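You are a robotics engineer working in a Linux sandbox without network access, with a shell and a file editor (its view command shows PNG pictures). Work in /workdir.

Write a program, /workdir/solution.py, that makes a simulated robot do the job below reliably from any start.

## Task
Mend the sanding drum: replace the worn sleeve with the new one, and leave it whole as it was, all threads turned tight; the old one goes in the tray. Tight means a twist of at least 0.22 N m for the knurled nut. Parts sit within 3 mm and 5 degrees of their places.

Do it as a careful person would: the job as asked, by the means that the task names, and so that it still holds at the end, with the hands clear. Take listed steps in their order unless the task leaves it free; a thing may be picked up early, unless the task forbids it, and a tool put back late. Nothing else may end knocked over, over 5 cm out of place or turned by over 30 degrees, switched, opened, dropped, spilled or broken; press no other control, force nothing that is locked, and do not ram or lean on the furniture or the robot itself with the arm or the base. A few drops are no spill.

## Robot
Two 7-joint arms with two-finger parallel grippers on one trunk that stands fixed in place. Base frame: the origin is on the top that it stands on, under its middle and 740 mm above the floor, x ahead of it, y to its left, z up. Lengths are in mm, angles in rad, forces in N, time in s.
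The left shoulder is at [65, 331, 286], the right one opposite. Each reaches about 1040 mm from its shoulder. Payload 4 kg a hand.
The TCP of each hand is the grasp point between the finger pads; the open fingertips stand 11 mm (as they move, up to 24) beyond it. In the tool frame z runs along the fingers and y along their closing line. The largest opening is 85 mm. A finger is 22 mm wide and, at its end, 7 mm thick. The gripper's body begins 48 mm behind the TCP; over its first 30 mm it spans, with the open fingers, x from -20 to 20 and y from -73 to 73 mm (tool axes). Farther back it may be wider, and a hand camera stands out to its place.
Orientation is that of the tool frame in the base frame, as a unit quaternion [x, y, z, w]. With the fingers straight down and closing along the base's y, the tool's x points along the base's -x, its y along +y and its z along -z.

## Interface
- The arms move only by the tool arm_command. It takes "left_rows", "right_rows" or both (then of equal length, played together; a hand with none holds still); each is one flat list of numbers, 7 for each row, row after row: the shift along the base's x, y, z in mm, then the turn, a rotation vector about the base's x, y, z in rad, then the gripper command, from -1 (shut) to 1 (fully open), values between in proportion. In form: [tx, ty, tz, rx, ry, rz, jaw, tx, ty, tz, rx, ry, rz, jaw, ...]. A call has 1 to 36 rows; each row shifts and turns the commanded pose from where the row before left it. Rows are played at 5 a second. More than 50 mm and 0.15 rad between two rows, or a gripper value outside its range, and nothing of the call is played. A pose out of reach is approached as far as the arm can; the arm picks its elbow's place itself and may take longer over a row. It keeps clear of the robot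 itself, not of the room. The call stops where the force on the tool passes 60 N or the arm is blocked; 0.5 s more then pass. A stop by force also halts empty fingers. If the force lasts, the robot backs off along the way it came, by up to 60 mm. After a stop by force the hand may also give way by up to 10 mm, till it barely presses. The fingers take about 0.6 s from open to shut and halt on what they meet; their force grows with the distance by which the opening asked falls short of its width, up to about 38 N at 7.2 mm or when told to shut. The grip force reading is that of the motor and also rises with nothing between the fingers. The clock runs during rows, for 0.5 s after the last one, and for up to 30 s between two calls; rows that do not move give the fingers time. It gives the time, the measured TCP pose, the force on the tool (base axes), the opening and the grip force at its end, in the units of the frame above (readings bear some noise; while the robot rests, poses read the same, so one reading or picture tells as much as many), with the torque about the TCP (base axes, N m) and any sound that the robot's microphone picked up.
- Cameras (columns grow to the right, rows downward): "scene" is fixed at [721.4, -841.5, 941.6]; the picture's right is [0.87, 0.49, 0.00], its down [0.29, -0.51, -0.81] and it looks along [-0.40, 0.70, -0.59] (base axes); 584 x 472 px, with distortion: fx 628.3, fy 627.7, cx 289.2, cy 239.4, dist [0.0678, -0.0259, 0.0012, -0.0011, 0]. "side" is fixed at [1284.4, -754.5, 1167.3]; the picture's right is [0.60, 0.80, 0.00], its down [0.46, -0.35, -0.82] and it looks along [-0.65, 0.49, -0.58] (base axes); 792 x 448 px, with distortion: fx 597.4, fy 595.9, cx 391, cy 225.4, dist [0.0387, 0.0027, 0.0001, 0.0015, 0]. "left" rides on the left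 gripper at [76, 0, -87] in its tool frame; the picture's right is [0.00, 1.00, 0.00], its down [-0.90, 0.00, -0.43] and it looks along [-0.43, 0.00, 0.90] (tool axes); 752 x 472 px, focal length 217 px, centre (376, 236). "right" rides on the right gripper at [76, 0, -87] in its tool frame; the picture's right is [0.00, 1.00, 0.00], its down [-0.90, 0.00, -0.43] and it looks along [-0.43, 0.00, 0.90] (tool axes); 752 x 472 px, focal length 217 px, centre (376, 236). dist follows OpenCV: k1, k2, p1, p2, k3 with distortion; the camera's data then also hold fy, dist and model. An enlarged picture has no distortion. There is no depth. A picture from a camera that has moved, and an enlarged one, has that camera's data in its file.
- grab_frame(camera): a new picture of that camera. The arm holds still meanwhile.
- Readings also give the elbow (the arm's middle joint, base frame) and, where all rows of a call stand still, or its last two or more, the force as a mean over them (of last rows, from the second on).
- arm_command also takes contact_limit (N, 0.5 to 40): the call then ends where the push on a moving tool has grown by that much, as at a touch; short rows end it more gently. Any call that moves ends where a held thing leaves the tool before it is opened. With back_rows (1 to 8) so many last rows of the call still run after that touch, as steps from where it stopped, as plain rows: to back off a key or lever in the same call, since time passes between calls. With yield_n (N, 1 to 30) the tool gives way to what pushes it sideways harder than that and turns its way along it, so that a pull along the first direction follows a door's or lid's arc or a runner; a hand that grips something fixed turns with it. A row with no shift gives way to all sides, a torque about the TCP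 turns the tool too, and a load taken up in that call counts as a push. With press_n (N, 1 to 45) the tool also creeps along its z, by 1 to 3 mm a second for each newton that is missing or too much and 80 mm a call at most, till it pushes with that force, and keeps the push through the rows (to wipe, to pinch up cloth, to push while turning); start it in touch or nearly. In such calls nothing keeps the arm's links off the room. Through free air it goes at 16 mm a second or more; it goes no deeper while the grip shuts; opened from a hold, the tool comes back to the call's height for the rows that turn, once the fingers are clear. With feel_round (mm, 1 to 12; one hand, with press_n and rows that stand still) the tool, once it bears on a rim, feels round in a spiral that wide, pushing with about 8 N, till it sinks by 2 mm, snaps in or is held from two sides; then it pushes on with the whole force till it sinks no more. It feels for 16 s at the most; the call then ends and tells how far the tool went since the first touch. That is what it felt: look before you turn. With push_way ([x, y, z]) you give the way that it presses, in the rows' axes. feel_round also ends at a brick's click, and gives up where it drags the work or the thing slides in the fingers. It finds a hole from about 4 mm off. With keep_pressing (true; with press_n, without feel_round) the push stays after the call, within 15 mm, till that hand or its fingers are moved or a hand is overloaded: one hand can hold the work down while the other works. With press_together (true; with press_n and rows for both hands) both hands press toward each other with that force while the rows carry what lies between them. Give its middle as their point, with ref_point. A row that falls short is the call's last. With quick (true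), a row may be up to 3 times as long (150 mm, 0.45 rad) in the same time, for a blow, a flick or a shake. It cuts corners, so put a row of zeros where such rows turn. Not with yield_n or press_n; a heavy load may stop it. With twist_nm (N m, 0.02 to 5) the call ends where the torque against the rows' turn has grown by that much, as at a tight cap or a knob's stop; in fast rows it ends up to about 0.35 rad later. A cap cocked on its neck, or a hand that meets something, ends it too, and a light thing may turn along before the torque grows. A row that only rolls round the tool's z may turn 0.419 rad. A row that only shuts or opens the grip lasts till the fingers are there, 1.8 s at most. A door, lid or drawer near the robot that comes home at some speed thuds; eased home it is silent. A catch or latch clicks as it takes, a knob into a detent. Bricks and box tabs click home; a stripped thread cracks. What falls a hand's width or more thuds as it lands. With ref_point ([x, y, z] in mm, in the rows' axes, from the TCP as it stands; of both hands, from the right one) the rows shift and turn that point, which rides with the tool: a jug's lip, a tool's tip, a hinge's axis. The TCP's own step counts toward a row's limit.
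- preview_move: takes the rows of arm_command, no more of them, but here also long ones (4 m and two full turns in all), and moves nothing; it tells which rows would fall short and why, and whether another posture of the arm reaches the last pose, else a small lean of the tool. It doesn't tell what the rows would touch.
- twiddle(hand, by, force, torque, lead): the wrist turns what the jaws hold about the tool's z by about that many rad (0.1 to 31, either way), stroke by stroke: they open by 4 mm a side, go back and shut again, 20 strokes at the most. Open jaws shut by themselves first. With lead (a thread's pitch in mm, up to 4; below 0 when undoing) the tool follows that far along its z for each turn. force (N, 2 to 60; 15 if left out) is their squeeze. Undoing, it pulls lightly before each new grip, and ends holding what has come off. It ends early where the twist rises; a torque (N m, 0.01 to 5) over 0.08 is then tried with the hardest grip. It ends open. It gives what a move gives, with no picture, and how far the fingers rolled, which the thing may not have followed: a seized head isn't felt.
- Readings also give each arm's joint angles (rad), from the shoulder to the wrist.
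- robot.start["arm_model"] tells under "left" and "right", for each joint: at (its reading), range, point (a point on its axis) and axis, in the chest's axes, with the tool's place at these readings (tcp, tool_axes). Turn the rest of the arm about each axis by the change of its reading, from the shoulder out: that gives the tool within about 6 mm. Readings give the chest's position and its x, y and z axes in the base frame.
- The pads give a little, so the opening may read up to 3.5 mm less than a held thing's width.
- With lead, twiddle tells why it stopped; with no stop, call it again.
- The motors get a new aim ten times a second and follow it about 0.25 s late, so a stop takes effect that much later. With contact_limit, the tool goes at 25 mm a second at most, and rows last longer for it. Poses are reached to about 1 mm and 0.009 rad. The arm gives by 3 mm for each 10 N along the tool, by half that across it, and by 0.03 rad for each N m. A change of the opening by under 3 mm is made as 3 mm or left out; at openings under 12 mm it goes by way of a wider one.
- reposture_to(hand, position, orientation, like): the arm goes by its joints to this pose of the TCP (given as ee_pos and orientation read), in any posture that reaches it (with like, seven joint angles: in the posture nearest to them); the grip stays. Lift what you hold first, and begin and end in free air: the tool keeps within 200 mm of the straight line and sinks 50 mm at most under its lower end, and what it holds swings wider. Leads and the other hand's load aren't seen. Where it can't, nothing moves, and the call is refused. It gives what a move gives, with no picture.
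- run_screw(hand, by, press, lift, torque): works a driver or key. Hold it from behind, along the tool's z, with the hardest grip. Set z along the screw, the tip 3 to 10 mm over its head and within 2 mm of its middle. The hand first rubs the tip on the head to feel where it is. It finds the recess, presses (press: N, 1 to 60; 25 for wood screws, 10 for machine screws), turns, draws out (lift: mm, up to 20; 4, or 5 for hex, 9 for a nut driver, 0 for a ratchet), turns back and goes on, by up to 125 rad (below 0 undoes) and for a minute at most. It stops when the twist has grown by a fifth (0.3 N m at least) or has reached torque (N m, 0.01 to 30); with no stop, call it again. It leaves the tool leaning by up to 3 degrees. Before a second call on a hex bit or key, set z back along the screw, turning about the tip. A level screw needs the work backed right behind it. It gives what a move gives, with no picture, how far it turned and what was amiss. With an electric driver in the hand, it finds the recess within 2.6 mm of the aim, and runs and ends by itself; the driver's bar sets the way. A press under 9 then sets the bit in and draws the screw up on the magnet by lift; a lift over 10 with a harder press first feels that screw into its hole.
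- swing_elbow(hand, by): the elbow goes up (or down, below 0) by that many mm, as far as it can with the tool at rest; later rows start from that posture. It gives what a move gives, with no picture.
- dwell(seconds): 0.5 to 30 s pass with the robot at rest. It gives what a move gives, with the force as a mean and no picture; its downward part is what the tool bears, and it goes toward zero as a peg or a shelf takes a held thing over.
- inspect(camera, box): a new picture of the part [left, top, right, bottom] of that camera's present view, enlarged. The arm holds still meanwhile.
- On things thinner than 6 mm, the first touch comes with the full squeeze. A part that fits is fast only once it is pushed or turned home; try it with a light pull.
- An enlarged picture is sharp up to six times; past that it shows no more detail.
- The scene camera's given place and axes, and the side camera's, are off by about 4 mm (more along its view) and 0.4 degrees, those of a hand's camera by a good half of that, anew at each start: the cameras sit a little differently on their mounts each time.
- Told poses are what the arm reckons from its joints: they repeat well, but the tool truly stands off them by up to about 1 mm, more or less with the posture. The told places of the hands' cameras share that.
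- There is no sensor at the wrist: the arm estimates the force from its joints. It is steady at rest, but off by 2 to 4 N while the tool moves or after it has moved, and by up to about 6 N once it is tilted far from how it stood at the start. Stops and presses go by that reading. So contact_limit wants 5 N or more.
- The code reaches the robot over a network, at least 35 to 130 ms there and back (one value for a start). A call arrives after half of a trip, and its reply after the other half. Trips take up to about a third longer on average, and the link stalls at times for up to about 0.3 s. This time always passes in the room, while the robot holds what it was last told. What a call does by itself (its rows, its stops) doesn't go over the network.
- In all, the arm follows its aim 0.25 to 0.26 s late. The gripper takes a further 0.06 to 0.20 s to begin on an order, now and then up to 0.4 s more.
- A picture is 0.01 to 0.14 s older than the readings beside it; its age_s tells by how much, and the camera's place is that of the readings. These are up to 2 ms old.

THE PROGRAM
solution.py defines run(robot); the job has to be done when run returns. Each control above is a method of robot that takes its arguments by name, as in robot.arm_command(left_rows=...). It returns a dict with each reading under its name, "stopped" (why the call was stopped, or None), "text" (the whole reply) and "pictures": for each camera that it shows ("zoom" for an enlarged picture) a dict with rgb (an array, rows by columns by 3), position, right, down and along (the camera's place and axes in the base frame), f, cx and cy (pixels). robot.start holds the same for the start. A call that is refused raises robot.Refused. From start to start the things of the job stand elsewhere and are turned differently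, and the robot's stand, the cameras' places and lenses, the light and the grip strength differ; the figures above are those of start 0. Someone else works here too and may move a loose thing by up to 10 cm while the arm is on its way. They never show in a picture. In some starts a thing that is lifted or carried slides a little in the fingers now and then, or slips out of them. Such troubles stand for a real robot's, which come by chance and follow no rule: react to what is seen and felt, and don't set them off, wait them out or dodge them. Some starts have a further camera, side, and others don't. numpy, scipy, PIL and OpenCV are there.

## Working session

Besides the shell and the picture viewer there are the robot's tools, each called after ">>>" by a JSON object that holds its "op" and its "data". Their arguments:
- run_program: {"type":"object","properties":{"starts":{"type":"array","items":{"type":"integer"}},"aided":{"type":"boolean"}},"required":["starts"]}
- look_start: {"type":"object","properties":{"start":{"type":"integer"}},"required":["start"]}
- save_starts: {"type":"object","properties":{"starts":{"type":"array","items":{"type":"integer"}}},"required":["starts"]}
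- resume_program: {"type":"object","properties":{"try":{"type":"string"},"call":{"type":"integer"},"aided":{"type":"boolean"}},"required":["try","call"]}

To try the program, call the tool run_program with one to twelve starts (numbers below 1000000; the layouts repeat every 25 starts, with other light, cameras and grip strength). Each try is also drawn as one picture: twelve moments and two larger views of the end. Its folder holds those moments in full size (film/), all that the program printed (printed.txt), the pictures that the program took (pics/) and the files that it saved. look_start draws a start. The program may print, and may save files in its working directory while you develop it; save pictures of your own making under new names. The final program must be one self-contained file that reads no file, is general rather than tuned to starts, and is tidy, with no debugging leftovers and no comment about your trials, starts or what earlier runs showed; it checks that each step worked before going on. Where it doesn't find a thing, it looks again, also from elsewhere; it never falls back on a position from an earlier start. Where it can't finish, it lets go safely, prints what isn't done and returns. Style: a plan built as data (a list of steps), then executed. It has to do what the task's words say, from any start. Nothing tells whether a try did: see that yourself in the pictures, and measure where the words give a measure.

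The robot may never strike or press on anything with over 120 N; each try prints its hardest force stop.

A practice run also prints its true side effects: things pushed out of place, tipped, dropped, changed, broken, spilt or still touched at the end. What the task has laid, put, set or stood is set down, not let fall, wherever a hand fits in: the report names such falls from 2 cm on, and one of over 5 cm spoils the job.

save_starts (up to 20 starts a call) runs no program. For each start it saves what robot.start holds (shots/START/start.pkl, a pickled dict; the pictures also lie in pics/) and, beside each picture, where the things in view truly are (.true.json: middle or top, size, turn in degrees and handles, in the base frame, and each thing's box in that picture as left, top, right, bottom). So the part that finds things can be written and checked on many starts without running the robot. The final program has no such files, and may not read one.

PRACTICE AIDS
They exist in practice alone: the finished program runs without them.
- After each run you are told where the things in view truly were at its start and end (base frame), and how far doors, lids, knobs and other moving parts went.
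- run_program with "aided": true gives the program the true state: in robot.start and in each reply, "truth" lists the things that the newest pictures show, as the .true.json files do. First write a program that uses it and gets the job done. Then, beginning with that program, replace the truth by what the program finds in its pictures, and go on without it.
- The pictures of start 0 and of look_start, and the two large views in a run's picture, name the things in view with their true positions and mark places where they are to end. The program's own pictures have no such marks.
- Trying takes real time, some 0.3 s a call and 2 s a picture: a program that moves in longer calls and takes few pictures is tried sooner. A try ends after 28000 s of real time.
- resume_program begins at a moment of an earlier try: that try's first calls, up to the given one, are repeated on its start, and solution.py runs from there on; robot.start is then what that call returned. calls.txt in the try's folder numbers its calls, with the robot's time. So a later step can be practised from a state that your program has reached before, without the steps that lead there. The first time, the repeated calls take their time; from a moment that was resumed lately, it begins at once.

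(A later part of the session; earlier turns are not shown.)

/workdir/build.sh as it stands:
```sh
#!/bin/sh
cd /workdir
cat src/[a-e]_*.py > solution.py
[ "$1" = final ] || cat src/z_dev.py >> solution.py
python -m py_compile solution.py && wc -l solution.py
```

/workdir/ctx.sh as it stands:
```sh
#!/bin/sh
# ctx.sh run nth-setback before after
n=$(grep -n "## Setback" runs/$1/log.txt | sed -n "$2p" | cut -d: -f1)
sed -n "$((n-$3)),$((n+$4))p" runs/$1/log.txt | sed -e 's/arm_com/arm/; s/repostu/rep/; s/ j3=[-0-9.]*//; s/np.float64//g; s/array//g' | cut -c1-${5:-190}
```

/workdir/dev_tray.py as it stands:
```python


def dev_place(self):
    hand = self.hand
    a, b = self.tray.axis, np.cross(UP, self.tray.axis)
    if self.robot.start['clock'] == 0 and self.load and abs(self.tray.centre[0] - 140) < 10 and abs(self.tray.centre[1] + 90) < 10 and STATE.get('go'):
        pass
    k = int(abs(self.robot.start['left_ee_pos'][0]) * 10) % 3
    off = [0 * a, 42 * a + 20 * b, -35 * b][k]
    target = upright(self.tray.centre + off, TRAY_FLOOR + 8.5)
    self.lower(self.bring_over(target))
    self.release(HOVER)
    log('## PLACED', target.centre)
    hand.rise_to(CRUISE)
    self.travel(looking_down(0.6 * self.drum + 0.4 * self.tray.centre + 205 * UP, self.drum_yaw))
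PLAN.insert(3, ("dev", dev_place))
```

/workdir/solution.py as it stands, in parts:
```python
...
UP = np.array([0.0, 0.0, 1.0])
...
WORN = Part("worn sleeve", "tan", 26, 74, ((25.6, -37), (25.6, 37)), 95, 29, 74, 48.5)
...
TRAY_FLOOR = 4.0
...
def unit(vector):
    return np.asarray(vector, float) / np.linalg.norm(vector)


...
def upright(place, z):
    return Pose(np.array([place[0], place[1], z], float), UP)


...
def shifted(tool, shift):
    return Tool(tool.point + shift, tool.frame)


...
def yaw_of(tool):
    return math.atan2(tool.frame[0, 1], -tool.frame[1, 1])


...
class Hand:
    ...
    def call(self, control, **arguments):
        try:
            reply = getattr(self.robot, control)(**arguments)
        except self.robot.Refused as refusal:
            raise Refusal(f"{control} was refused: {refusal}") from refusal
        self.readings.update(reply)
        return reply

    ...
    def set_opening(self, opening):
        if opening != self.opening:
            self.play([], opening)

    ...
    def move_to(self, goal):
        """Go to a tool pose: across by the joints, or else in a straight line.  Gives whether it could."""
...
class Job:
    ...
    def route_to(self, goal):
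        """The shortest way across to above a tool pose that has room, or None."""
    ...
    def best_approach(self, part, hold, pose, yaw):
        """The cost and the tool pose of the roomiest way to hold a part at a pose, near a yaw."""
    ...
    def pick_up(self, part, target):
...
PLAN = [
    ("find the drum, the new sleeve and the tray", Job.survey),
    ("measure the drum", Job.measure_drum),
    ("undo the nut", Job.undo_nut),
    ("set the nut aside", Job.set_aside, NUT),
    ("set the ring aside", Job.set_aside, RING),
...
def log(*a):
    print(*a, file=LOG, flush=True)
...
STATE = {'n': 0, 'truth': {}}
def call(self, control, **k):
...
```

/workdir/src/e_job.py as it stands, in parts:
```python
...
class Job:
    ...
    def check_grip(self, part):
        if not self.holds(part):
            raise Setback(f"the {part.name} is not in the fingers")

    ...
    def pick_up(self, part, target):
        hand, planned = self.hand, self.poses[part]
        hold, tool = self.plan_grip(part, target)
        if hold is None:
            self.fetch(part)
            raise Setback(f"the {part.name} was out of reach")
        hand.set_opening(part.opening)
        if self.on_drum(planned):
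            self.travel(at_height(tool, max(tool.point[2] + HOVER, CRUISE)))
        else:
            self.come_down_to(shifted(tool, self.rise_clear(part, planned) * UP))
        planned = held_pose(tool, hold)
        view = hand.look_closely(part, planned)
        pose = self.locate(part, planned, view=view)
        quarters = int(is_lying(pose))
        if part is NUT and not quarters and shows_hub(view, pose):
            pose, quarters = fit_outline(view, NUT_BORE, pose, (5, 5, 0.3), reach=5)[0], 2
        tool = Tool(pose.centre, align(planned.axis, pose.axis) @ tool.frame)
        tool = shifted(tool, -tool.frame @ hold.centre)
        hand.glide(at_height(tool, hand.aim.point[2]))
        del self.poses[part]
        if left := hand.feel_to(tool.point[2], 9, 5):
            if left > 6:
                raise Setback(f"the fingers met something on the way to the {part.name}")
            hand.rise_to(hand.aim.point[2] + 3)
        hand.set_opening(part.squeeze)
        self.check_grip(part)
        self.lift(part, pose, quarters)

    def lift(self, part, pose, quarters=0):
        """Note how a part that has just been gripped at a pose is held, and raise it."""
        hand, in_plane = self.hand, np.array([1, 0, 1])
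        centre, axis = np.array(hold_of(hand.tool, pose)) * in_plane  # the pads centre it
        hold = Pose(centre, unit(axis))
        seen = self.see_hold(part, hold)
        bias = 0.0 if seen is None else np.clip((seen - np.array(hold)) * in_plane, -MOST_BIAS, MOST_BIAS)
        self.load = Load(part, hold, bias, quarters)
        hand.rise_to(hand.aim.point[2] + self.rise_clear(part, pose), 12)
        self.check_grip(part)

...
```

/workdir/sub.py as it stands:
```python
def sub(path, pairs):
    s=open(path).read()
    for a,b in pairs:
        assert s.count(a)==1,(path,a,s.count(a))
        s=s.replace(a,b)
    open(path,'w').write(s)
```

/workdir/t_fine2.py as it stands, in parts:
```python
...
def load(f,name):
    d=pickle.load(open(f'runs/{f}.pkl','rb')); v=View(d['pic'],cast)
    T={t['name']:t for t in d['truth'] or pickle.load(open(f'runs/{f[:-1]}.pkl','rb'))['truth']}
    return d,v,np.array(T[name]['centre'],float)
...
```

```bash
cd /workdir && ./ctx.sh 042_start111 1 10 62 185
```

```text
  62 t=139.8 arm r p=[149.2 179.2 181.9] yaw=-57 tilt=0.3 w=50.0 g=0.0 F=[1.2, -0.2, 2.2] Tz=0.08  
  63 inspect right [('knurled nut', [150.0, 180.0, 164.0], 0, -6.0)]
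        fit nut: [149.33 179.35 163.43] d=[-0.04 -0.04  0.17] tilt=[ 0. -0.] share=0.92
  64 t=142.7 arm r p=[149.7 179.8 182.6] yaw=57 tilt=0.1 w=35.5 g=35.6 F=[2.2, -0.1, 1.8] Tz=-0.05  
  65 t=144.0 arm r p=[149.4 179.7 189.9] yaw=57 tilt=0.1 w=35.5 g=0.0 F=[2.0, 0.2, -0.4] Tz=-0.12 {'contact_limit': 7} 
  > lift nut
  66 inspect right [('knurled nut', [150.0, 180.0, 164.0], 0, 106.0)]
        fit nut: [150.1  179.89 164.95] d=[ 0.67  0.17 -7.45] tilt=[0.23 0.77] share=0.93
        fit nut's bore: [149.76 179.33 164.29] d=[-0.34 -0.56 -0.67] tilt=[-0.03  0.19] share=0.75
  67 t=145.1 arm r p=[149.  179.2 192.2] yaw=57 tilt=0.4 w=34.8 g=35.7 F=[2.6, 7.8, -22.7] Tz=-0.07  
## Setback while trying to undo the nut: the right arm stopped: it fell short of its aim.
  > recover
  68 t=146.1 arm r p=[148.9 179.7 223.4] yaw=57 tilt=0.1 w=0.0 g=27.0 F=[0.6, -1.0, -0.5] Tz=-0.01  ['stopped in row 2 (right hand): the held thing left the tool; the commanded pose is 
  > whereabouts nut
  70 t=147.3 arm r p=[149.1 179.7 300.1] yaw=57 tilt=0.2 w=0.0 g=27.7 F=[0.4, -1.3, 0.0] Tz=0.07  
  71 grab_frame right [('knurled nut', [150.0, 180.0, 164.0], 0, 102.0)]
  72 t=151.9 rep r p=[149.3 179.8 300. ] yaw=120 tilt=0.1 w=0.0 g=27.1 F=[0.8, 1.5, -0.5] Tz=-0.01  
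  73 grab_frame right 
        spot yellow in 2: [137.98 -93.17  20.  ] [-0.  1.  0.] score=0.84
        spot brass in 2: [-38.89 195.54   8.5 ] [0. 0. 1.] score=0.60
        spot brass in 2: [-34.84 193.63  18.  ] [0.99 0.13 0.  ] score=0.65
        spot brass in 2: [148.45 178.5  153.5 ] [0. 0. 1.] score=0.84
        spot brass in 2: [149.08 180.62 162.5 ] [0. 0. 1.] score=0.94
        spot brass in 2: [148.43 183.15 171.5 ] [0. 0. 1.] score=0.82
        spot brass in 2: [149.11 179.05 163.  ] [0.07 1.   0.  ] score=0.63
  74 inspect right 
        fit nut: [149.28 179.86 163.51] d=[ 0.83  1.36 10.01] tilt=[0. 0.] share=1.00
  75 inspect right 
        fit nut: [149.2  180.12 164.2 ] d=[ 0.12 -0.5   1.7 ] tilt=[-0.  0.] share=1.00
  76 inspect right 
        fit nut: [149.08 180.45 165.12] d=[ 0.65 -2.7  -6.38] tilt=[ 0. -0.] share=1.00
  77 t=156.5 rep r p=[149.2 179.7 271.1] yaw=60 tilt=0.1 w=0.0 g=27.2 F=[1.1, 0.0, 2.0] Tz=-0.02  
  78 t=160.3 rep r p=[149.1 179.3 243.1] yaw=-0 tilt=0.2 w=0.0 g=27.0 F=[1.1, -1.1, 1.8] Tz=0.07  
  79 inspect right 
        fit nut: [149.99 179.44 164.83] d=[ 0.71 -0.41  1.32] tilt=[0. 0.] share=1.00
  < whereabouts (([149.99, 179.44, 164.83]), ([0., 0., 1.])) cpu 0.6
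  80 t=161.6 arm r p=[149.1 179.1 244.1] yaw=-0 tilt=0.2 w=50.5 g=0.2 F=[0.3, -0.2, 1.6] Tz=-0.03  
  82 t=162.4 arm r p=[149.2 179.7 215.2] yaw=-0 tilt=0.2 w=50.5 g=0.1 F=[0.7, -1.3, 2.3] Tz=0.0  
  83 inspect right 
        fit nut: [149.39 179.47 163.75] d=[ 0.02  0.09 -1.09] tilt=[0. 0.] share=1.00
  84 t=164.5 arm r p=[149.4 179.3 180.8] yaw=-0 tilt=0.2 w=50.5 g=0.1 F=[0.9, 0.4, 1.8] Tz=-0.07 {'contact_limit': 9} 
  85 t=166.2 arm r p=[149.4 179.8 181.3] yaw=-57 tilt=0.2 w=50.5 g=0.0 F=[0.6, 0.6, 1.8] Tz=0.08  
  86 t=168.9 arm r p=[149.4 179.4 180.1] yaw=57 tilt=0.1 w=35.5 g=36.1 F=[1.5, 1.5, 1.7] Tz=-0.09  
  87 t=170.3 arm r p=[149.2 179.3 189. ] yaw=57 tilt=0.1 w=35.5 g=35.3 F=[1.4, -0.4, 1.1] Tz=0.02 {'contact_limit': 7} 
  > lift nut
  88 inspect right [('knurled nut', [150.0, 180.0, 173.0], 0, 108.0)]
        fit nut: [148.51 178.7  171.79] d=[-0.71 -0.57  0.29] tilt=[0.77 2.06] share=0.95
        fit nut's bore: [148.56 178.7  172.06] d=[0.06 0.   0.26] tilt=[0.55 1.25] share=1.00
  89 t=171.4 arm r p=[149.3 179.5 205.4] yaw=57 tilt=0.1 w=35.5 g=0.0 F=[-0.5, -0.5, -1.5] Tz=-0.05  
## Setback while trying to undo the nut: the nut is not in the fingers.
  > recover
  90 t=172.6 arm r p=[149.3 179.4 204.5] yaw=57 tilt=0.1 w=49.2 g=0.0 F=[-0.6, 0.2, 0.1] Tz=-0.16  
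  > whereabouts nut
  92 t=173.6 arm r p=[149.2 179.1 253.5] yaw=57 tilt=0.1 w=49.2 g=0.0 F=[-0.8, 0.0, 0.7] Tz=-0.11  
  94 t=174.7 arm r p=[149.1 179.5 300.1] yaw=57 tilt=0.1 w=49.2 g=0.0 F=[-0.3, -0.5, 1.2] Tz=0.0  
  95 grab_frame right [('knurled nut', [150.0, 180.0, 164.0], 0, 104.0)]
  96 t=179.6 rep r p=[149.1 179.5 299.7] yaw=121 tilt=0.3 w=49.2 g=0.0 F=[-0.2, -1.6, -0.3] Tz=-0.04  
  97 grab_frame right 
        spot yellow in 2: None None score=0.00
        spot brass in 2: [-39.75 194.74   8.5 ] [0. 0. 1.] score=0.58
        spot brass in 2: [-34.66 192.29  18.  ] [0.99 0.15 0.  ] score=0.65
        spot brass in 2: [148.46 178.3  153.5 ] [0. 0. 1.] score=0.87
        spot brass in 2: [148.95 180.39 162.5 ] [0. 0. 1.] score=0.94
        spot brass in 2: [148.11 182.94 171.5 ] [0. 0. 1.] score=0.80
        spot brass in 2: [149.14 179.1  163.  ] [0.07 1.   0.  ] score=0.63
  98 inspect right 
        fit nut: [149.07 179.85 163.58] d=[ 0.62  1.55 10.08] tilt=[-0.  0.] share=1.00
  99 inspect right 
        fit nut: [149.02 180.14 164.41] d=[ 0.07 -0.25  1.91] tilt=[-0.  0.] share=1.00
 100 inspect right 
        fit nut: [148.82 180.3  165.05] d=[ 0.71 -2.63 -6.45] tilt=[0. 0.] share=1.00
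 101 t=184.4 rep r p=[149.3 180.  271.9] yaw=60 tilt=0.3 w=49.2 g=0.1 F=[0.0, -0.3, 2.8] Tz=0.07  
 102 t=188.2 rep r p=[149.3 179.6 243. ] yaw=0 tilt=0.2 w=49.2 g=0.1 F=[0.9, 0.7, 3.6] Tz=0.09  
```

```bash
cd /workdir && python - <<'E'
from sub import sub
sub('src/e_job.py',[
("""        hand.set_opening(part.squeeze)
        self.check_grip(part)
        self.lift(part, pose, quarters)
""","""        hand.set_opening(part.squeeze)
        self.lift(part, pose, quarters)
"""),
("""        hand, in_plane = self.hand, np.array([1, 0, 1])
""","""        self.check_grip(part)
        hand, in_plane = self.hand, np.array([1, 0, 1])
"""),
])
E
./build.sh && cat dev_tray.py >> solution.py
```

```text
1674 solution.py
```

>>> {"op": "run_program", "data": {"starts": [96,101,104,109], "aided": true}}

```text
start 96: the program ran to its end; ended at 485 s after 268 calls; force stops 0; side effects: none; picture: runs/043_start96/film.png
truly, at the start (base frame, mm): new sleeve middle [192.0, 346.0, 37.0], turned -20.0 degrees; guide ring middle [150.0, 180.0, 139.0], turned 90.0 degrees; knurled nut middle [150.0, 180.0, 153.0], turned 90.0 degrees; worn sleeve middle [150.0, 180.0, 95.0], turned 90.0 degrees; tray top [140.0, -90.0, 4.0], turned 90.0 degrees
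truly, at the end (base frame, mm): new sleeve middle [150.0, 180.0, 95.0], turned 10.0 degrees; guide ring middle [150.0, 180.0, 139.0], turned 75.0 degrees; knurled nut middle [150.0, 180.0, 153.0], turned 22.0 degrees; worn sleeve middle [138.0, -89.0, 41.0], turned 54.0 degrees; tray top [140.0, -90.0, 4.0], turned 90.0 degrees; tray middle [140.0, -90.0, 20.0], turned 90.0 degrees

start 101: the program ran to its end; ended at 562 s after 323 calls; force stops 0; side effects: none; picture: runs/043_start101/film.png
truly, at the start (base frame, mm): new sleeve middle [225.0, 420.0, 37.0], turned -23.0 degrees; guide ring middle [150.0, 180.0, 139.0], turned 90.0 degrees; knurled nut middle [150.0, 180.0, 153.0], turned 90.0 degrees; worn sleeve middle [150.0, 180.0, 95.0], turned 90.0 degrees; tray top [140.0, -90.0, 4.0], turned 90.0 degrees
truly, at the end (base frame, mm): rubber core middle [150.0, 180.0, 96.0], turned 91.0 degrees; new sleeve middle [149.0, 180.0, 95.0], turned 162.0 degrees; guide ring middle [150.0, 180.0, 139.0], turned 108.0 degrees; knurled nut middle [150.0, 180.0, 153.0], turned 24.0 degrees; worn sleeve middle [138.0, -90.0, 41.0], turned 60.0 degrees; tray top [140.0, -90.0, 4.0], turned 90.0 degrees; tray middle [140.0, -90.0, 20.0], turned 90.0 degrees
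Setback while trying to fit the new sleeve: the new sleeve is not where it was expected.
Setback while trying to fit the new sleeve: the new sleeve was out of reach.

start 104: the program ran to its end; ended at 503 s after 296 calls; force stops 0; side effects: none; picture: runs/043_start104/film.png
truly, at the start (base frame, mm): new sleeve middle [227.0, 336.0, 37.0], turned -130.0 degrees; guide ring middle [150.0, 180.0, 139.0], turned 90.0 degrees; knurled nut middle [150.0, 180.0, 153.0], turned 90.0 degrees; worn sleeve middle [150.0, 180.0, 95.0], turned 90.0 degrees; tray top [140.0, -90.0, 4.0], turned 90.0 degrees
truly, at the end (base frame, mm): new sleeve middle [149.0, 179.0, 95.0], turned -101.0 degrees; guide ring middle [150.0, 180.0, 139.0], turned -31.0 degrees; knurled nut middle [150.0, 180.0, 153.0], turned 169.0 degrees; worn sleeve middle [139.0, -91.0, 41.0], turned 60.0 degrees; tray top [139.0, -89.0, 4.0], turned 90.0 degrees; tray middle [139.0, -89.0, 20.0], turned 90.0 degrees
Setback while trying to put the ring back: the ring is not where it was expected.

start 109: the program ran to its end; ended at 165 s after 77 calls; force stops 0; side effects: none; picture: runs/043_start109/film.png
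truly, at the start (base frame, mm): new sleeve middle [202.0, 336.0, 37.0], turned -33.0 degrees; guide ring middle [150.0, 180.0, 139.0], turned 90.0 degrees; knurled nut middle [150.0, 180.0, 153.0], turned 90.0 degrees; worn sleeve middle [150.0, 180.0, 95.0], turned 90.0 degrees; tray top [140.0, -90.0, 4.0], turned 90.0 degrees; tray middle [140.0, -90.0, 20.0], turned 90.0 degrees
truly, at the end (base frame, mm): new sleeve middle [202.0, 336.0, 37.0], turned -33.0 degrees; guide ring middle [150.0, 180.0, 139.0], turned 90.0 degrees; knurled nut middle [21.0, 140.0, 9.0], turned 143.0 degrees; worn sleeve middle [150.0, 180.0, 95.0], turned 90.0 degrees; tray top [140.0, -90.0, 4.0], turned 90.0 degrees; leaflet middle [-188.0, 59.0, 133.0], turned 91.0 degrees; tray middle [140.0, -90.0, 20.0], turned 90.0 degrees
Setback while trying to dev: the place for the nut can't be reached.
Setback while trying to dev: the place for the nut can't be reached.
Setback while trying to dev: the place for the nut can't be reached.
Traceback (most recent call last):
  File "solution.py", line 1664, in run
    _run(robot)
    ~~~~^^^^^^^
  File "solution.py", line 1585, in run
    if not job.attempt(what, *step):
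           ~~~~~~~~~~~^^^^^^^^^^^^^
  File "solution.py", line 1559, in attempt
    step(self, *arguments)
    ~~~~^^^^^^^^^^^^^^^^^^
  File "solution.py", line 1685, in dev_place
    self.lower(self.bring_over(target))
               ~~~~~~~~~~~~~~~^^^^^^^^
  File "solution.py", line 1251, in bring_over
    part, hand = self.load.part, self.hand
                 ^^^^^^^^^^^^^^
AttributeError: 'NoneType' object has no attribute 'part'
```

```bash
cd /workdir && grep -h "## Setback" runs/027*/log.txt runs/03[4-9]*/log.txt runs/04[02]*/log.txt | sed 's/## Setback while trying to //' | sort | uniq -c | sort -rn | cut -c1-140; grep -l "worn sleeve in the tray:" runs/0[234]*/log.txt | tr '\n' ' '
```

```text
      8 set the nut aside: the right hand lost its load.
      7 set the nut aside: the nut was not found.
      7 put the nut back: the right hand lost its load.
      7 put the nut back: the nut was out of reach.
      7 fit the new sleeve: the new sleeve is not where it was expected.
      6 put the ring back: the right hand lost its load.
      4 set the ring aside: the right hand lost its load.
      4 put the nut back: the nut is not where it was expected.
      4 fit the new sleeve: the left arm stopped: it fell short of its aim.
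      3 put the ring back: the ring is not where it was expected.
      2 put the ring back: the ring is not in the fingers.
      2 put the nut back: the nut had fallen over, and has been stood up again.
      2 fit the new sleeve: the right hand lost its load.
      1 undo the nut: the right hand lost its load.
      1 undo the nut: the right arm stopped: it fell short of its aim.
      1 undo the nut: the nut is not in the fingers.
      1 put the ring back: the ring has moved.
      1 put the ring back: the ring had fallen over, and has been stood up again.
      1 put the nut back: the nut is not in its place.
      1 put the nut back: the nut didn't go on.
      1 put the nut back: no free way was found.
      1 fit the new sleeve: the nut has moved.
      1 fit the new sleeve: the new sleeve had fallen over, and has been stood up again.
      1 fit the new sleeve: the left hand lost its load.
      1 find the drum, the new sleeve and the tray: reposture_to was refused: it found no way there; nothing moved.
runs/022_start36/log.txt runs/022_start37/log.txt 
```

```bash
cd /workdir && cat > dev_drop.py <<'E'


def dev_drop(self):
    if STATE.get('dropped'): return
    hand = self.hand
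    target = upright(self.tray.centre, TRAY_FLOOR + 37)
    self.pick_up(WORN, target)
    STATE['dropped'] = True
    share = [0.2, 0.4, 0.55, 0.7, 0.85][int(abs(self.robot.start['left_ee_pos'][0]) * 10) % 5]
    _, tool = self.best_approach(WORN, self.load.hold, target, yaw_of(hand.aim))
    route = self.route_to(shifted(tool, 60 * UP))
    k = max(1, int(share * (len(route) - 1)))
    hand.move_to(route[k])
    way = unit((self.tray.centre - self.drum) * [1, 1, 0])
    step = np.append(9 * way, np.zeros(3))
    jaw = hand.opening / 42.5 - 1
    hand.call('arm_command', **{f'{hand.name}_rows': [float(v) for j in (jaw, jaw, 0.8, 0.8, 0.8) for v in (*step, j)]})
    hand.aim, hand.opening, self.load = hand.tool, 76.5, None
    log('## DROPPED', share)
PLAN.insert(5, ("dev", dev_drop))
del PLAN[8:]
E
./build.sh && cat dev_drop.py >> solution.py
```

```text
1674 solution.py
```

>>> {"op": "run_program", "data": {"starts": [100,103,105,106,107,109,110,113,114,115,117,118], "aided": true}}

```text
start 100: the program ran to its end; ended at 234 s after 134 calls; force stops 0; side effects: none; picture: runs/044_start100/film.png
truly, at the start (base frame, mm): new sleeve middle [172.0, 237.0, 37.0], turned 87.0 degrees; guide ring middle [150.0, 80.0, 139.0], turned 90.0 degrees; knurled nut middle [150.0, 80.0, 153.0], turned 90.0 degrees; worn sleeve middle [150.0, 80.0, 95.0], turned 90.0 degrees; tray top [140.0, -190.0, 4.0], turned 90.0 degrees; tray middle [140.0, -190.0, 20.0], turned 90.0 degrees
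truly, at the end (base frame, mm): rubber core middle [150.0, 80.0, 96.0], turned 90.0 degrees; new sleeve middle [172.0, 237.0, 37.0], turned 87.0 degrees; guide ring middle [180.0, -39.0, 6.0], turned 24.0 degrees; knurled nut middle [40.0, 160.0, 9.0], turned 68.0 degrees; worn sleeve middle [139.0, -190.0, 41.0], turned 21.0 degrees; tray top [140.0, -190.0, 4.0], turned 90.0 degrees; tray middle [140.0, -190.0, 20.0], turned 90.0 degrees; leaflet middle [-196.0, 167.0, 133.0], turned 99.0 degrees

start 103: the program ran to its end; ended at 343 s after 199 calls; force stops 0; side effects: scrap tray was pushed out of place; picture: runs/044_start103/film.png
truly, at the start (base frame, mm): new sleeve middle [194.0, -428.0, 37.0], turned -174.0 degrees; guide ring middle [100.0, -130.0, 139.0], turned -90.0 degrees; knurled nut middle [100.0, -130.0, 153.0], turned -90.0 degrees; worn sleeve middle [100.0, -130.0, 95.0], turned -90.0 degrees; tray top [110.0, 140.0, 4.0], turned -90.0 degrees; leaflet middle [350.0, -245.0, 133.0], turned -87.0 degrees
truly, at the end (base frame, mm): rubber core middle [100.0, -130.0, 96.0], turned -90.0 degrees; new sleeve middle [194.0, -428.0, 37.0], turned -174.0 degrees; guide ring middle [180.0, -222.0, 6.0], turned -156.0 degrees; knurled nut middle [186.0, -38.0, 9.0], turned 150.0 degrees; worn sleeve middle [139.0, 228.0, 41.0], turned -71.0 degrees; tray top [137.0, 224.0, 4.0], turned -73.0 degrees; leaflet middle [350.0, -245.0, 133.0], turned -87.0 degrees; tray middle [137.0, 224.0, 20.0], turned -73.0 degrees
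Setback while trying to put the worn sleeve in the tray: the tray has moved.
Setback while trying to put the worn sleeve in the tray: the place for the worn sleeve can't be reached.
Setback while trying to put the worn sleeve in the tray: the place for the worn sleeve can't be reached.
Setback while trying to put the worn sleeve in the tray: the worn sleeve had fallen over, and has been stood up again.

start 105: the program ran to its end; ended at 393 s after 174 calls; force stops 0; side effects: drum sleeve worn was dropped, not set down; picture: runs/044_start105/film.png
truly, at the start (base frame, mm): new sleeve middle [17.0, 201.0, 37.0], turned 167.0 degrees; guide ring middle [100.0, 130.0, 139.0], turned 90.0 degrees; knurled nut middle [100.0, 130.0, 153.0], turned 90.0 degrees; worn sleeve middle [100.0, 130.0, 95.0], turned 90.0 degrees; tray top [90.0, -140.0, 4.0], turned 90.0 degrees
truly, at the end (base frame, mm): rubber core middle [100.0, 130.0, 96.0], turned 90.0 degrees; new sleeve middle [17.0, 201.0, 37.0], turned 167.0 degrees; guide ring middle [180.0, 241.0, 6.0], turned 105.0 degrees; knurled nut middle [160.0, 20.0, 9.0], turned 126.0 degrees; worn sleeve middle [77.0, -11.0, 25.0], turned 180.0 degrees; tray top [90.0, -140.0, 4.0], turned 90.0 degrees; tray middle [90.0, -140.0, 20.0], turned 90.0 degrees
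Setback while trying to put the worn sleeve in the tray: the worn sleeve was out of reach.
Setback while trying to put the worn sleeve in the tray: the worn sleeve was out of reach.
Setback while trying to put the worn sleeve in the tray: the worn sleeve was out of reach.
Setback while trying to put the worn sleeve in the tray: the worn sleeve was out of reach.
Setback while trying to put the worn sleeve in the tray: the worn sleeve was out of reach.
Setback while trying to put the worn sleeve in the tray: the worn sleeve was out of reach.
Setback while trying to put the worn sleeve in the tray: the worn sleeve was out of reach.
Setback while trying to put the worn sleeve in the tray: the worn sleeve was out of reach.
Not done: put the worn sleeve in the tray; see that the core has stayed on the shaft.

start 106: the program ran to its end; ended at 393 s after 210 calls; force stops 0; side effects: drum guide is still touched; picture: runs/044_start106/film.png
truly, at the start (base frame, mm): new sleeve middle [167.0, 271.0, 37.0], turned -147.0 degrees; guide ring middle [100.0, 130.0, 139.0], turned 90.0 degrees; knurled nut middle [100.0, 130.0, 153.0], turned 90.0 degrees; worn sleeve middle [100.0, 130.0, 95.0], turned 90.0 degrees; tray top [90.0, -140.0, 4.0], turned 90.0 degrees
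truly, at the end (base frame, mm): rubber core middle [100.0, 130.0, 96.0], turned 90.0 degrees; new sleeve middle [167.0, 271.0, 37.0], turned -147.0 degrees; guide ring middle [48.0, 48.0, 27.0], turned 99.0 degrees; knurled nut middle [160.0, 19.0, 9.0], turned -122.0 degrees; worn sleeve middle [90.0, -141.0, 41.0], turned -173.0 degrees; tray top [90.0, -140.0, 4.0], turned 90.0 degrees; leaflet middle [-184.0, 145.0, 133.0], turned 88.0 degrees; tray middle [90.0, -140.0, 20.0], turned 90.0 degrees
Setback while trying to set the ring aside: the right hand lost its load.
Setback while trying to put the worn sleeve in the tray: the worn sleeve was out of reach.
Setback while trying to put the worn sleeve in the tray: the worn sleeve was out of reach.
Setback while trying to put the worn sleeve in the tray: the worn sleeve was out of reach.
Setback while trying to put the worn sleeve in the tray: the worn sleeve had fallen over, and has been stood up again.

start 107: the program ran to its end; ended at 373 s after 170 calls; force stops 0; side effects: drum sleeve worn was dropped, not set down; picture: runs/044_start107/film.png
truly, at the start (base frame, mm): new sleeve middle [174.0, 213.0, 37.0], turned 0.0 degrees; guide ring middle [100.0, 80.0, 139.0], turned 90.0 degrees; knurled nut middle [100.0, 80.0, 153.0], turned 90.0 degrees; worn sleeve middle [100.0, 80.0, 95.0], turned 90.0 degrees; tray top [90.0, -190.0, 4.0], turned 90.0 degrees
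truly, at the end (base frame, mm): rubber core middle [100.0, 80.0, 96.0], turned 88.0 degrees; new sleeve middle [174.0, 213.0, 37.0], turned 0.0 degrees; guide ring middle [140.0, -40.0, 6.0], turned 30.0 degrees; knurled nut middle [19.0, 180.0, 9.0], turned 58.0 degrees; worn sleeve middle [27.0, -86.0, 25.0], turned 89.0 degrees; tray top [90.0, -190.0, 4.0], turned 90.0 degrees; tray middle [90.0, -190.0, 20.0], turned 90.0 degrees
Setback while trying to put the worn sleeve in the tray: the worn sleeve was out of reach.
Setback while trying to put the worn sleeve in the tray: the worn sleeve was out of reach.
Setback while trying to put the worn sleeve in the tray: the worn sleeve was out of reach.
Setback while trying to put the worn sleeve in the tray: the worn sleeve was out of reach.
Setback while trying to put the worn sleeve in the tray: the worn sleeve was out of reach.
Setback while trying to put the worn sleeve in the tray: the worn sleeve was out of reach.
Setback while trying to put the worn sleeve in the tray: the worn sleeve was out of reach.
Setback while trying to put the worn sleeve in the tray: the worn sleeve was out of reach.
Not done: put the worn sleeve in the tray; see that the core has stayed on the shaft.

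start 109: the program ran to its end; ended at 305 s after 175 calls; force stops 0; side effects: none; picture: runs/044_start109/film.png
truly, at the start (base frame, mm): new sleeve middle [202.0, 336.0, 37.0], turned -33.0 degrees; guide ring middle [150.0, 180.0, 139.0], turned 90.0 degrees; knurled nut middle [150.0, 180.0, 153.0], turned 90.0 degrees; worn sleeve middle [150.0, 180.0, 95.0], turned 90.0 degrees; tray top [140.0, -90.0, 4.0], turned 90.0 degrees; tray middle [140.0, -90.0, 20.0], turned 90.0 degrees
truly, at the end (base frame, mm): rubber core middle [150.0, 180.0, 96.0], turned 90.0 degrees; new sleeve middle [202.0, 336.0, 37.0], turned -33.0 degrees; guide ring middle [181.0, 60.0, 6.0], turned 15.0 degrees; knurled nut middle [21.0, 141.0, 9.0], turned 21.0 degrees; worn sleeve middle [137.0, -92.0, 41.0], turned -92.0 degrees; tray top [140.0, -90.0, 4.0], turned 90.0 degrees; tray middle [140.0, -90.0, 20.0], turned 90.0 degrees; leaflet middle [-188.0, 59.0, 133.0], turned 91.0 degrees
Setback while trying to put the worn sleeve in the tray: the worn sleeve had fallen over, and has been stood up again.

start 110: the program ran to its end; ended at 220 s after 119 calls; force stops 0; side effects: drum sleeve worn was dropped, not set down; picture: runs/044_start110/film.png
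truly, at the start (base frame, mm): new sleeve middle [189.0, -306.0, 37.0], turned -60.0 degrees; guide ring middle [100.0, -130.0, 139.0], turned -90.0 degrees; knurled nut middle [100.0, -130.0, 153.0], turned -90.0 degrees; worn sleeve middle [100.0, -130.0, 95.0], turned -90.0 degrees; tray top [110.0, 140.0, 4.0], turned -90.0 degrees; leaflet middle [351.0, -248.0, 133.0], turned -92.0 degrees
truly, at the end (base frame, mm): rubber core middle [100.0, -130.0, 96.0], turned -90.0 degrees; new sleeve middle [189.0, -306.0, 37.0], turned -60.0 degrees; guide ring middle [180.0, -220.0, 6.0], turned -135.0 degrees; knurled nut middle [181.0, -20.0, 9.0], turned -70.0 degrees; worn sleeve middle [107.0, 111.0, 41.0], turned -114.0 degrees; tray top [110.0, 140.0, 4.0], turned -90.0 degrees; leaflet middle [351.0, -248.0, 133.0], turned -92.0 degrees; tray middle [110.0, 140.0, 20.0], turned -90.0 degrees

start 113: the program ran to its end; ended at 425 s after 224 calls; force stops 0; side effects: drum sleeve worn was dropped, not set down; picture: runs/044_start113/film.png
truly, at the start (base frame, mm): new sleeve middle [93.0, 91.0, 37.0], turned 18.0 degrees; guide ring middle [49.0, 191.0, 139.0], turned -135.0 degrees; knurled nut middle [49.0, 191.0, 153.0], turned -135.0 degrees; worn sleeve middle [49.0, 191.0, 95.0], turned -135.0 degrees; tray top [247.0, 375.0, 4.0], turned -135.0 degrees; leaflet middle [328.0, 43.0, 133.0], turned -135.0 degrees; tray middle [247.0, 375.0, 20.0], turned -135.0 degrees
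truly, at the end (base frame, mm): rubber core middle [50.0, 191.0, 96.0], turned -136.0 degrees; new sleeve middle [93.0, 91.0, 37.0], turned 18.0 degrees; guide ring middle [200.0, 140.0, 6.0], turned 150.0 degrees; knurled nut middle [180.0, 219.0, 9.0], turned -128.0 degrees; worn sleeve middle [213.0, 255.0, 25.0], turned 74.0 degrees; tray top [248.0, 375.0, 4.0], turned -135.0 degrees; leaflet middle [328.0, 43.0, 133.0], turned -135.0 degrees
Setback while trying to put the worn sleeve in the tray: the worn sleeve was out of reach.
Setback while trying to put the worn sleeve in the tray: the worn sleeve was out of reach.
Setback while trying to put the worn sleeve in the tray: the worn sleeve was out of reach.
Setback while trying to put the worn sleeve in the tray: the worn sleeve was out of reach.
Setback while trying to put the worn sleeve in the tray: the worn sleeve was out of reach.
Setback while trying to put the worn sleeve in the tray: the worn sleeve was out of reach.
Setback while trying to put the worn sleeve in the tray: the worn sleeve was out of reach.
Setback while trying to put the worn sleeve in the tray: the worn sleeve was out of reach.
Not done: put the worn sleeve in the tray; see that the core has stayed on the shaft.

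start 114: the program ran to its end; ended at 368 s after 169 calls; force stops 0; side effects: drum sleeve worn was dropped, not set down; picture: runs/044_start114/film.png
truly, at the start (base frame, mm): new sleeve middle [194.0, -181.0, 37.0], turned -123.0 degrees; guide ring middle [100.0, -130.0, 139.0], turned -90.0 degrees; knurled nut middle [100.0, -130.0, 153.0], turned -90.0 degrees; worn sleeve middle [100.0, -130.0, 95.0], turned -90.0 degrees; tray top [110.0, 140.0, 4.0], turned -90.0 degrees; leaflet middle [443.0, -236.0, 133.0], turned -98.0 degrees
truly, at the end (base frame, mm): rubber core middle [100.0, -130.0, 96.0], turned -90.0 degrees; new sleeve middle [194.0, -181.0, 37.0], turned -123.0 degrees; guide ring middle [221.0, -281.0, 6.0], turned -120.0 degrees; knurled nut middle [200.0, -39.0, 9.0], turned -67.0 degrees; worn sleeve middle [97.0, -31.0, 30.0], turned -150.0 degrees; tray top [110.0, 140.0, 4.0], turned -90.0 degrees; tray middle [110.0, 140.0, 20.0], turned -90.0 degrees
Setback while trying to put the worn sleeve in the tray: the worn sleeve was out of reach.
Setback while trying to put the worn sleeve in the tray: the worn sleeve was out of reach.
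Setback while trying to put the worn sleeve in the tray: the worn sleeve was out of reach.
Setback while trying to put the worn sleeve in the tray: the worn sleeve was out of reach.
Setback while trying to put the worn sleeve in the tray: the worn sleeve was out of reach.
Setback while trying to put the worn sleeve in the tray: the worn sleeve was out of reach.
Setback while trying to put the worn sleeve in the tray: the worn sleeve was out of reach.
Setback while trying to put the worn sleeve in the tray: the worn sleeve was out of reach.
Not done: put the worn sleeve in the tray; see that the core has stayed on the shaft.

start 115: the program ran to its end; ended at 216 s after 116 calls; force stops 0; side effects: drum sleeve worn was dropped, not set down; picture: runs/044_start115/film.png
truly, at the start (base frame, mm): new sleeve middle [133.0, 260.0, 37.0], turned 96.0 degrees; guide ring middle [100.0, 130.0, 139.0], turned 90.0 degrees; knurled nut middle [100.0, 130.0, 153.0], turned 90.0 degrees; worn sleeve middle [100.0, 130.0, 95.0], turned 90.0 degrees; tray top [90.0, -140.0, 4.0], turned 90.0 degrees
truly, at the end (base frame, mm): rubber core middle [100.0, 130.0, 96.0], turned 90.0 degrees; new sleeve middle [133.0, 260.0, 37.0], turned 96.0 degrees; guide ring middle [-40.0, 180.0, 6.0], turned 105.0 degrees; knurled nut middle [160.0, 19.0, 9.0], turned 132.0 degrees; worn sleeve middle [89.0, -113.0, 41.0], turned 126.0 degrees; tray top [90.0, -140.0, 4.0], turned 90.0 degrees; tray middle [90.0, -140.0, 20.0], turned 90.0 degrees; leaflet middle [-227.0, 168.0, 133.0], turned 105.0 degrees

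start 117: the program ran to its end; ended at 221 s after 115 calls; force stops 0; side effects: drum sleeve worn was dropped, not set down; picture: runs/044_start117/film.png
truly, at the start (base frame, mm): new sleeve middle [42.0, 176.0, 37.0], turned 106.0 degrees; guide ring middle [150.0, 130.0, 139.0], turned 90.0 degrees; knurled nut middle [150.0, 130.0, 153.0], turned 90.0 degrees; worn sleeve middle [150.0, 130.0, 95.0], turned 90.0 degrees; tray top [140.0, -140.0, 4.0], turned 90.0 degrees
truly, at the end (base frame, mm): rubber core middle [150.0, 130.0, 96.0], turned 90.0 degrees; new sleeve middle [42.0, 176.0, 37.0], turned 106.0 degrees; guide ring middle [179.0, 0.0, 6.0], turned 0.0 degrees; knurled nut middle [200.0, 261.0, 9.0], turned 111.0 degrees; worn sleeve middle [139.0, -114.0, 41.0], turned 114.0 degrees; tray top [140.0, -140.0, 4.0], turned 90.0 degrees; tray middle [140.0, -140.0, 20.0], turned 90.0 degrees; leaflet middle [-226.0, 169.0, 133.0], turned 94.0 degrees

start 118: the program ran to its end; ended at 386 s after 170 calls; force stops 0; side effects: drum sleeve worn was dropped, not set down; picture: runs/044_start118/film.png
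truly, at the start (base frame, mm): new sleeve middle [153.0, 216.0, 37.0], turned -148.0 degrees; guide ring middle [150.0, 80.0, 139.0], turned 90.0 degrees; knurled nut middle [150.0, 80.0, 153.0], turned 90.0 degrees; worn sleeve middle [150.0, 80.0, 95.0], turned 90.0 degrees; tray top [140.0, -190.0, 4.0], turned 90.0 degrees
truly, at the end (base frame, mm): rubber core middle [150.0, 80.0, 96.0], turned 91.0 degrees; new sleeve middle [153.0, 216.0, 37.0], turned -148.0 degrees; guide ring middle [179.0, -40.0, 6.0], turned 15.0 degrees; knurled nut middle [39.0, 159.0, 9.0], turned 167.0 degrees; worn sleeve middle [73.0, -42.0, 25.0], turned -57.0 degrees; tray top [140.0, -190.0, 4.0], turned 90.0 degrees; tray middle [140.0, -190.0, 20.0], turned 90.0 degrees
Setback while trying to put the worn sleeve in the tray: the worn sleeve was out of reach.
Setback while trying to put the worn sleeve in the tray: the worn sleeve was out of reach.
Setback while trying to put the worn sleeve in the tray: the worn sleeve was out of reach.
Setback while trying to put the worn sleeve in the tray: the worn sleeve was out of reach.
Setback while trying to put the worn sleeve in the tray: the worn sleeve was out of reach.
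Setback while trying to put the worn sleeve in the tray: the worn sleeve was out of reach.
Setback while trying to put the worn sleeve in the tray: the worn sleeve was out of reach.
Setback while trying to put the worn sleeve in the tray: the worn sleeve was out of reach.
Not done: put the worn sleeve in the tray; see that the core has stayed on the shaft.
```

```bash
cd /workdir && ls && wc -l src/*.py && cat build.sh && ls runs | tail -20
```

```text
__pycache__
build.sh
ctx.sh
dev_drop.py
dev_flip.py
dev_tight.py
dev_tray.py
dv.py
e1.py
geo.py
m.png
m0.py
mont.py
off.py
pics
runs
seg.sh
sheet.py
shots
sol_keep.py
solution.py
src
src_v1
src_v2
src_v3
src_v4
src_v5
start0
stats.py
sub.py
t1.py
t10.py
t11.py
t12.py
t13.py
t14.py
t15.py
t16.py
t2.out
t2.py
t2b.py
t3.py
t4.py
t5.py
t6.py
t7.py
t8.py
t9.py
t_bench.py
t_coarse.py
t_fine.py
t_fine2.py
tab.py
v
xlib.py
  104 src/a_head.py
  300 src/b_see.py
  288 src/c_move.py
  109 src/d_room.py
  788 src/e_job.py
   85 src/z_dev.py
 1674 total
#!/bin/sh
cd /workdir
cat src/[a-e]_*.py > solution.py
[ "$1" = final ] || cat src/z_dev.py >> solution.py
python -m py_compile solution.py && wc -l solution.py
041_start97
041_start98
042_start102
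042_start111
043_start101
043_start104
043_start109
043_start96
044_start100
044_start103
044_start105
044_start106
044_start107
044_start109
044_start110
044_start113
044_start114
044_start115
044_start117
044_start118
```

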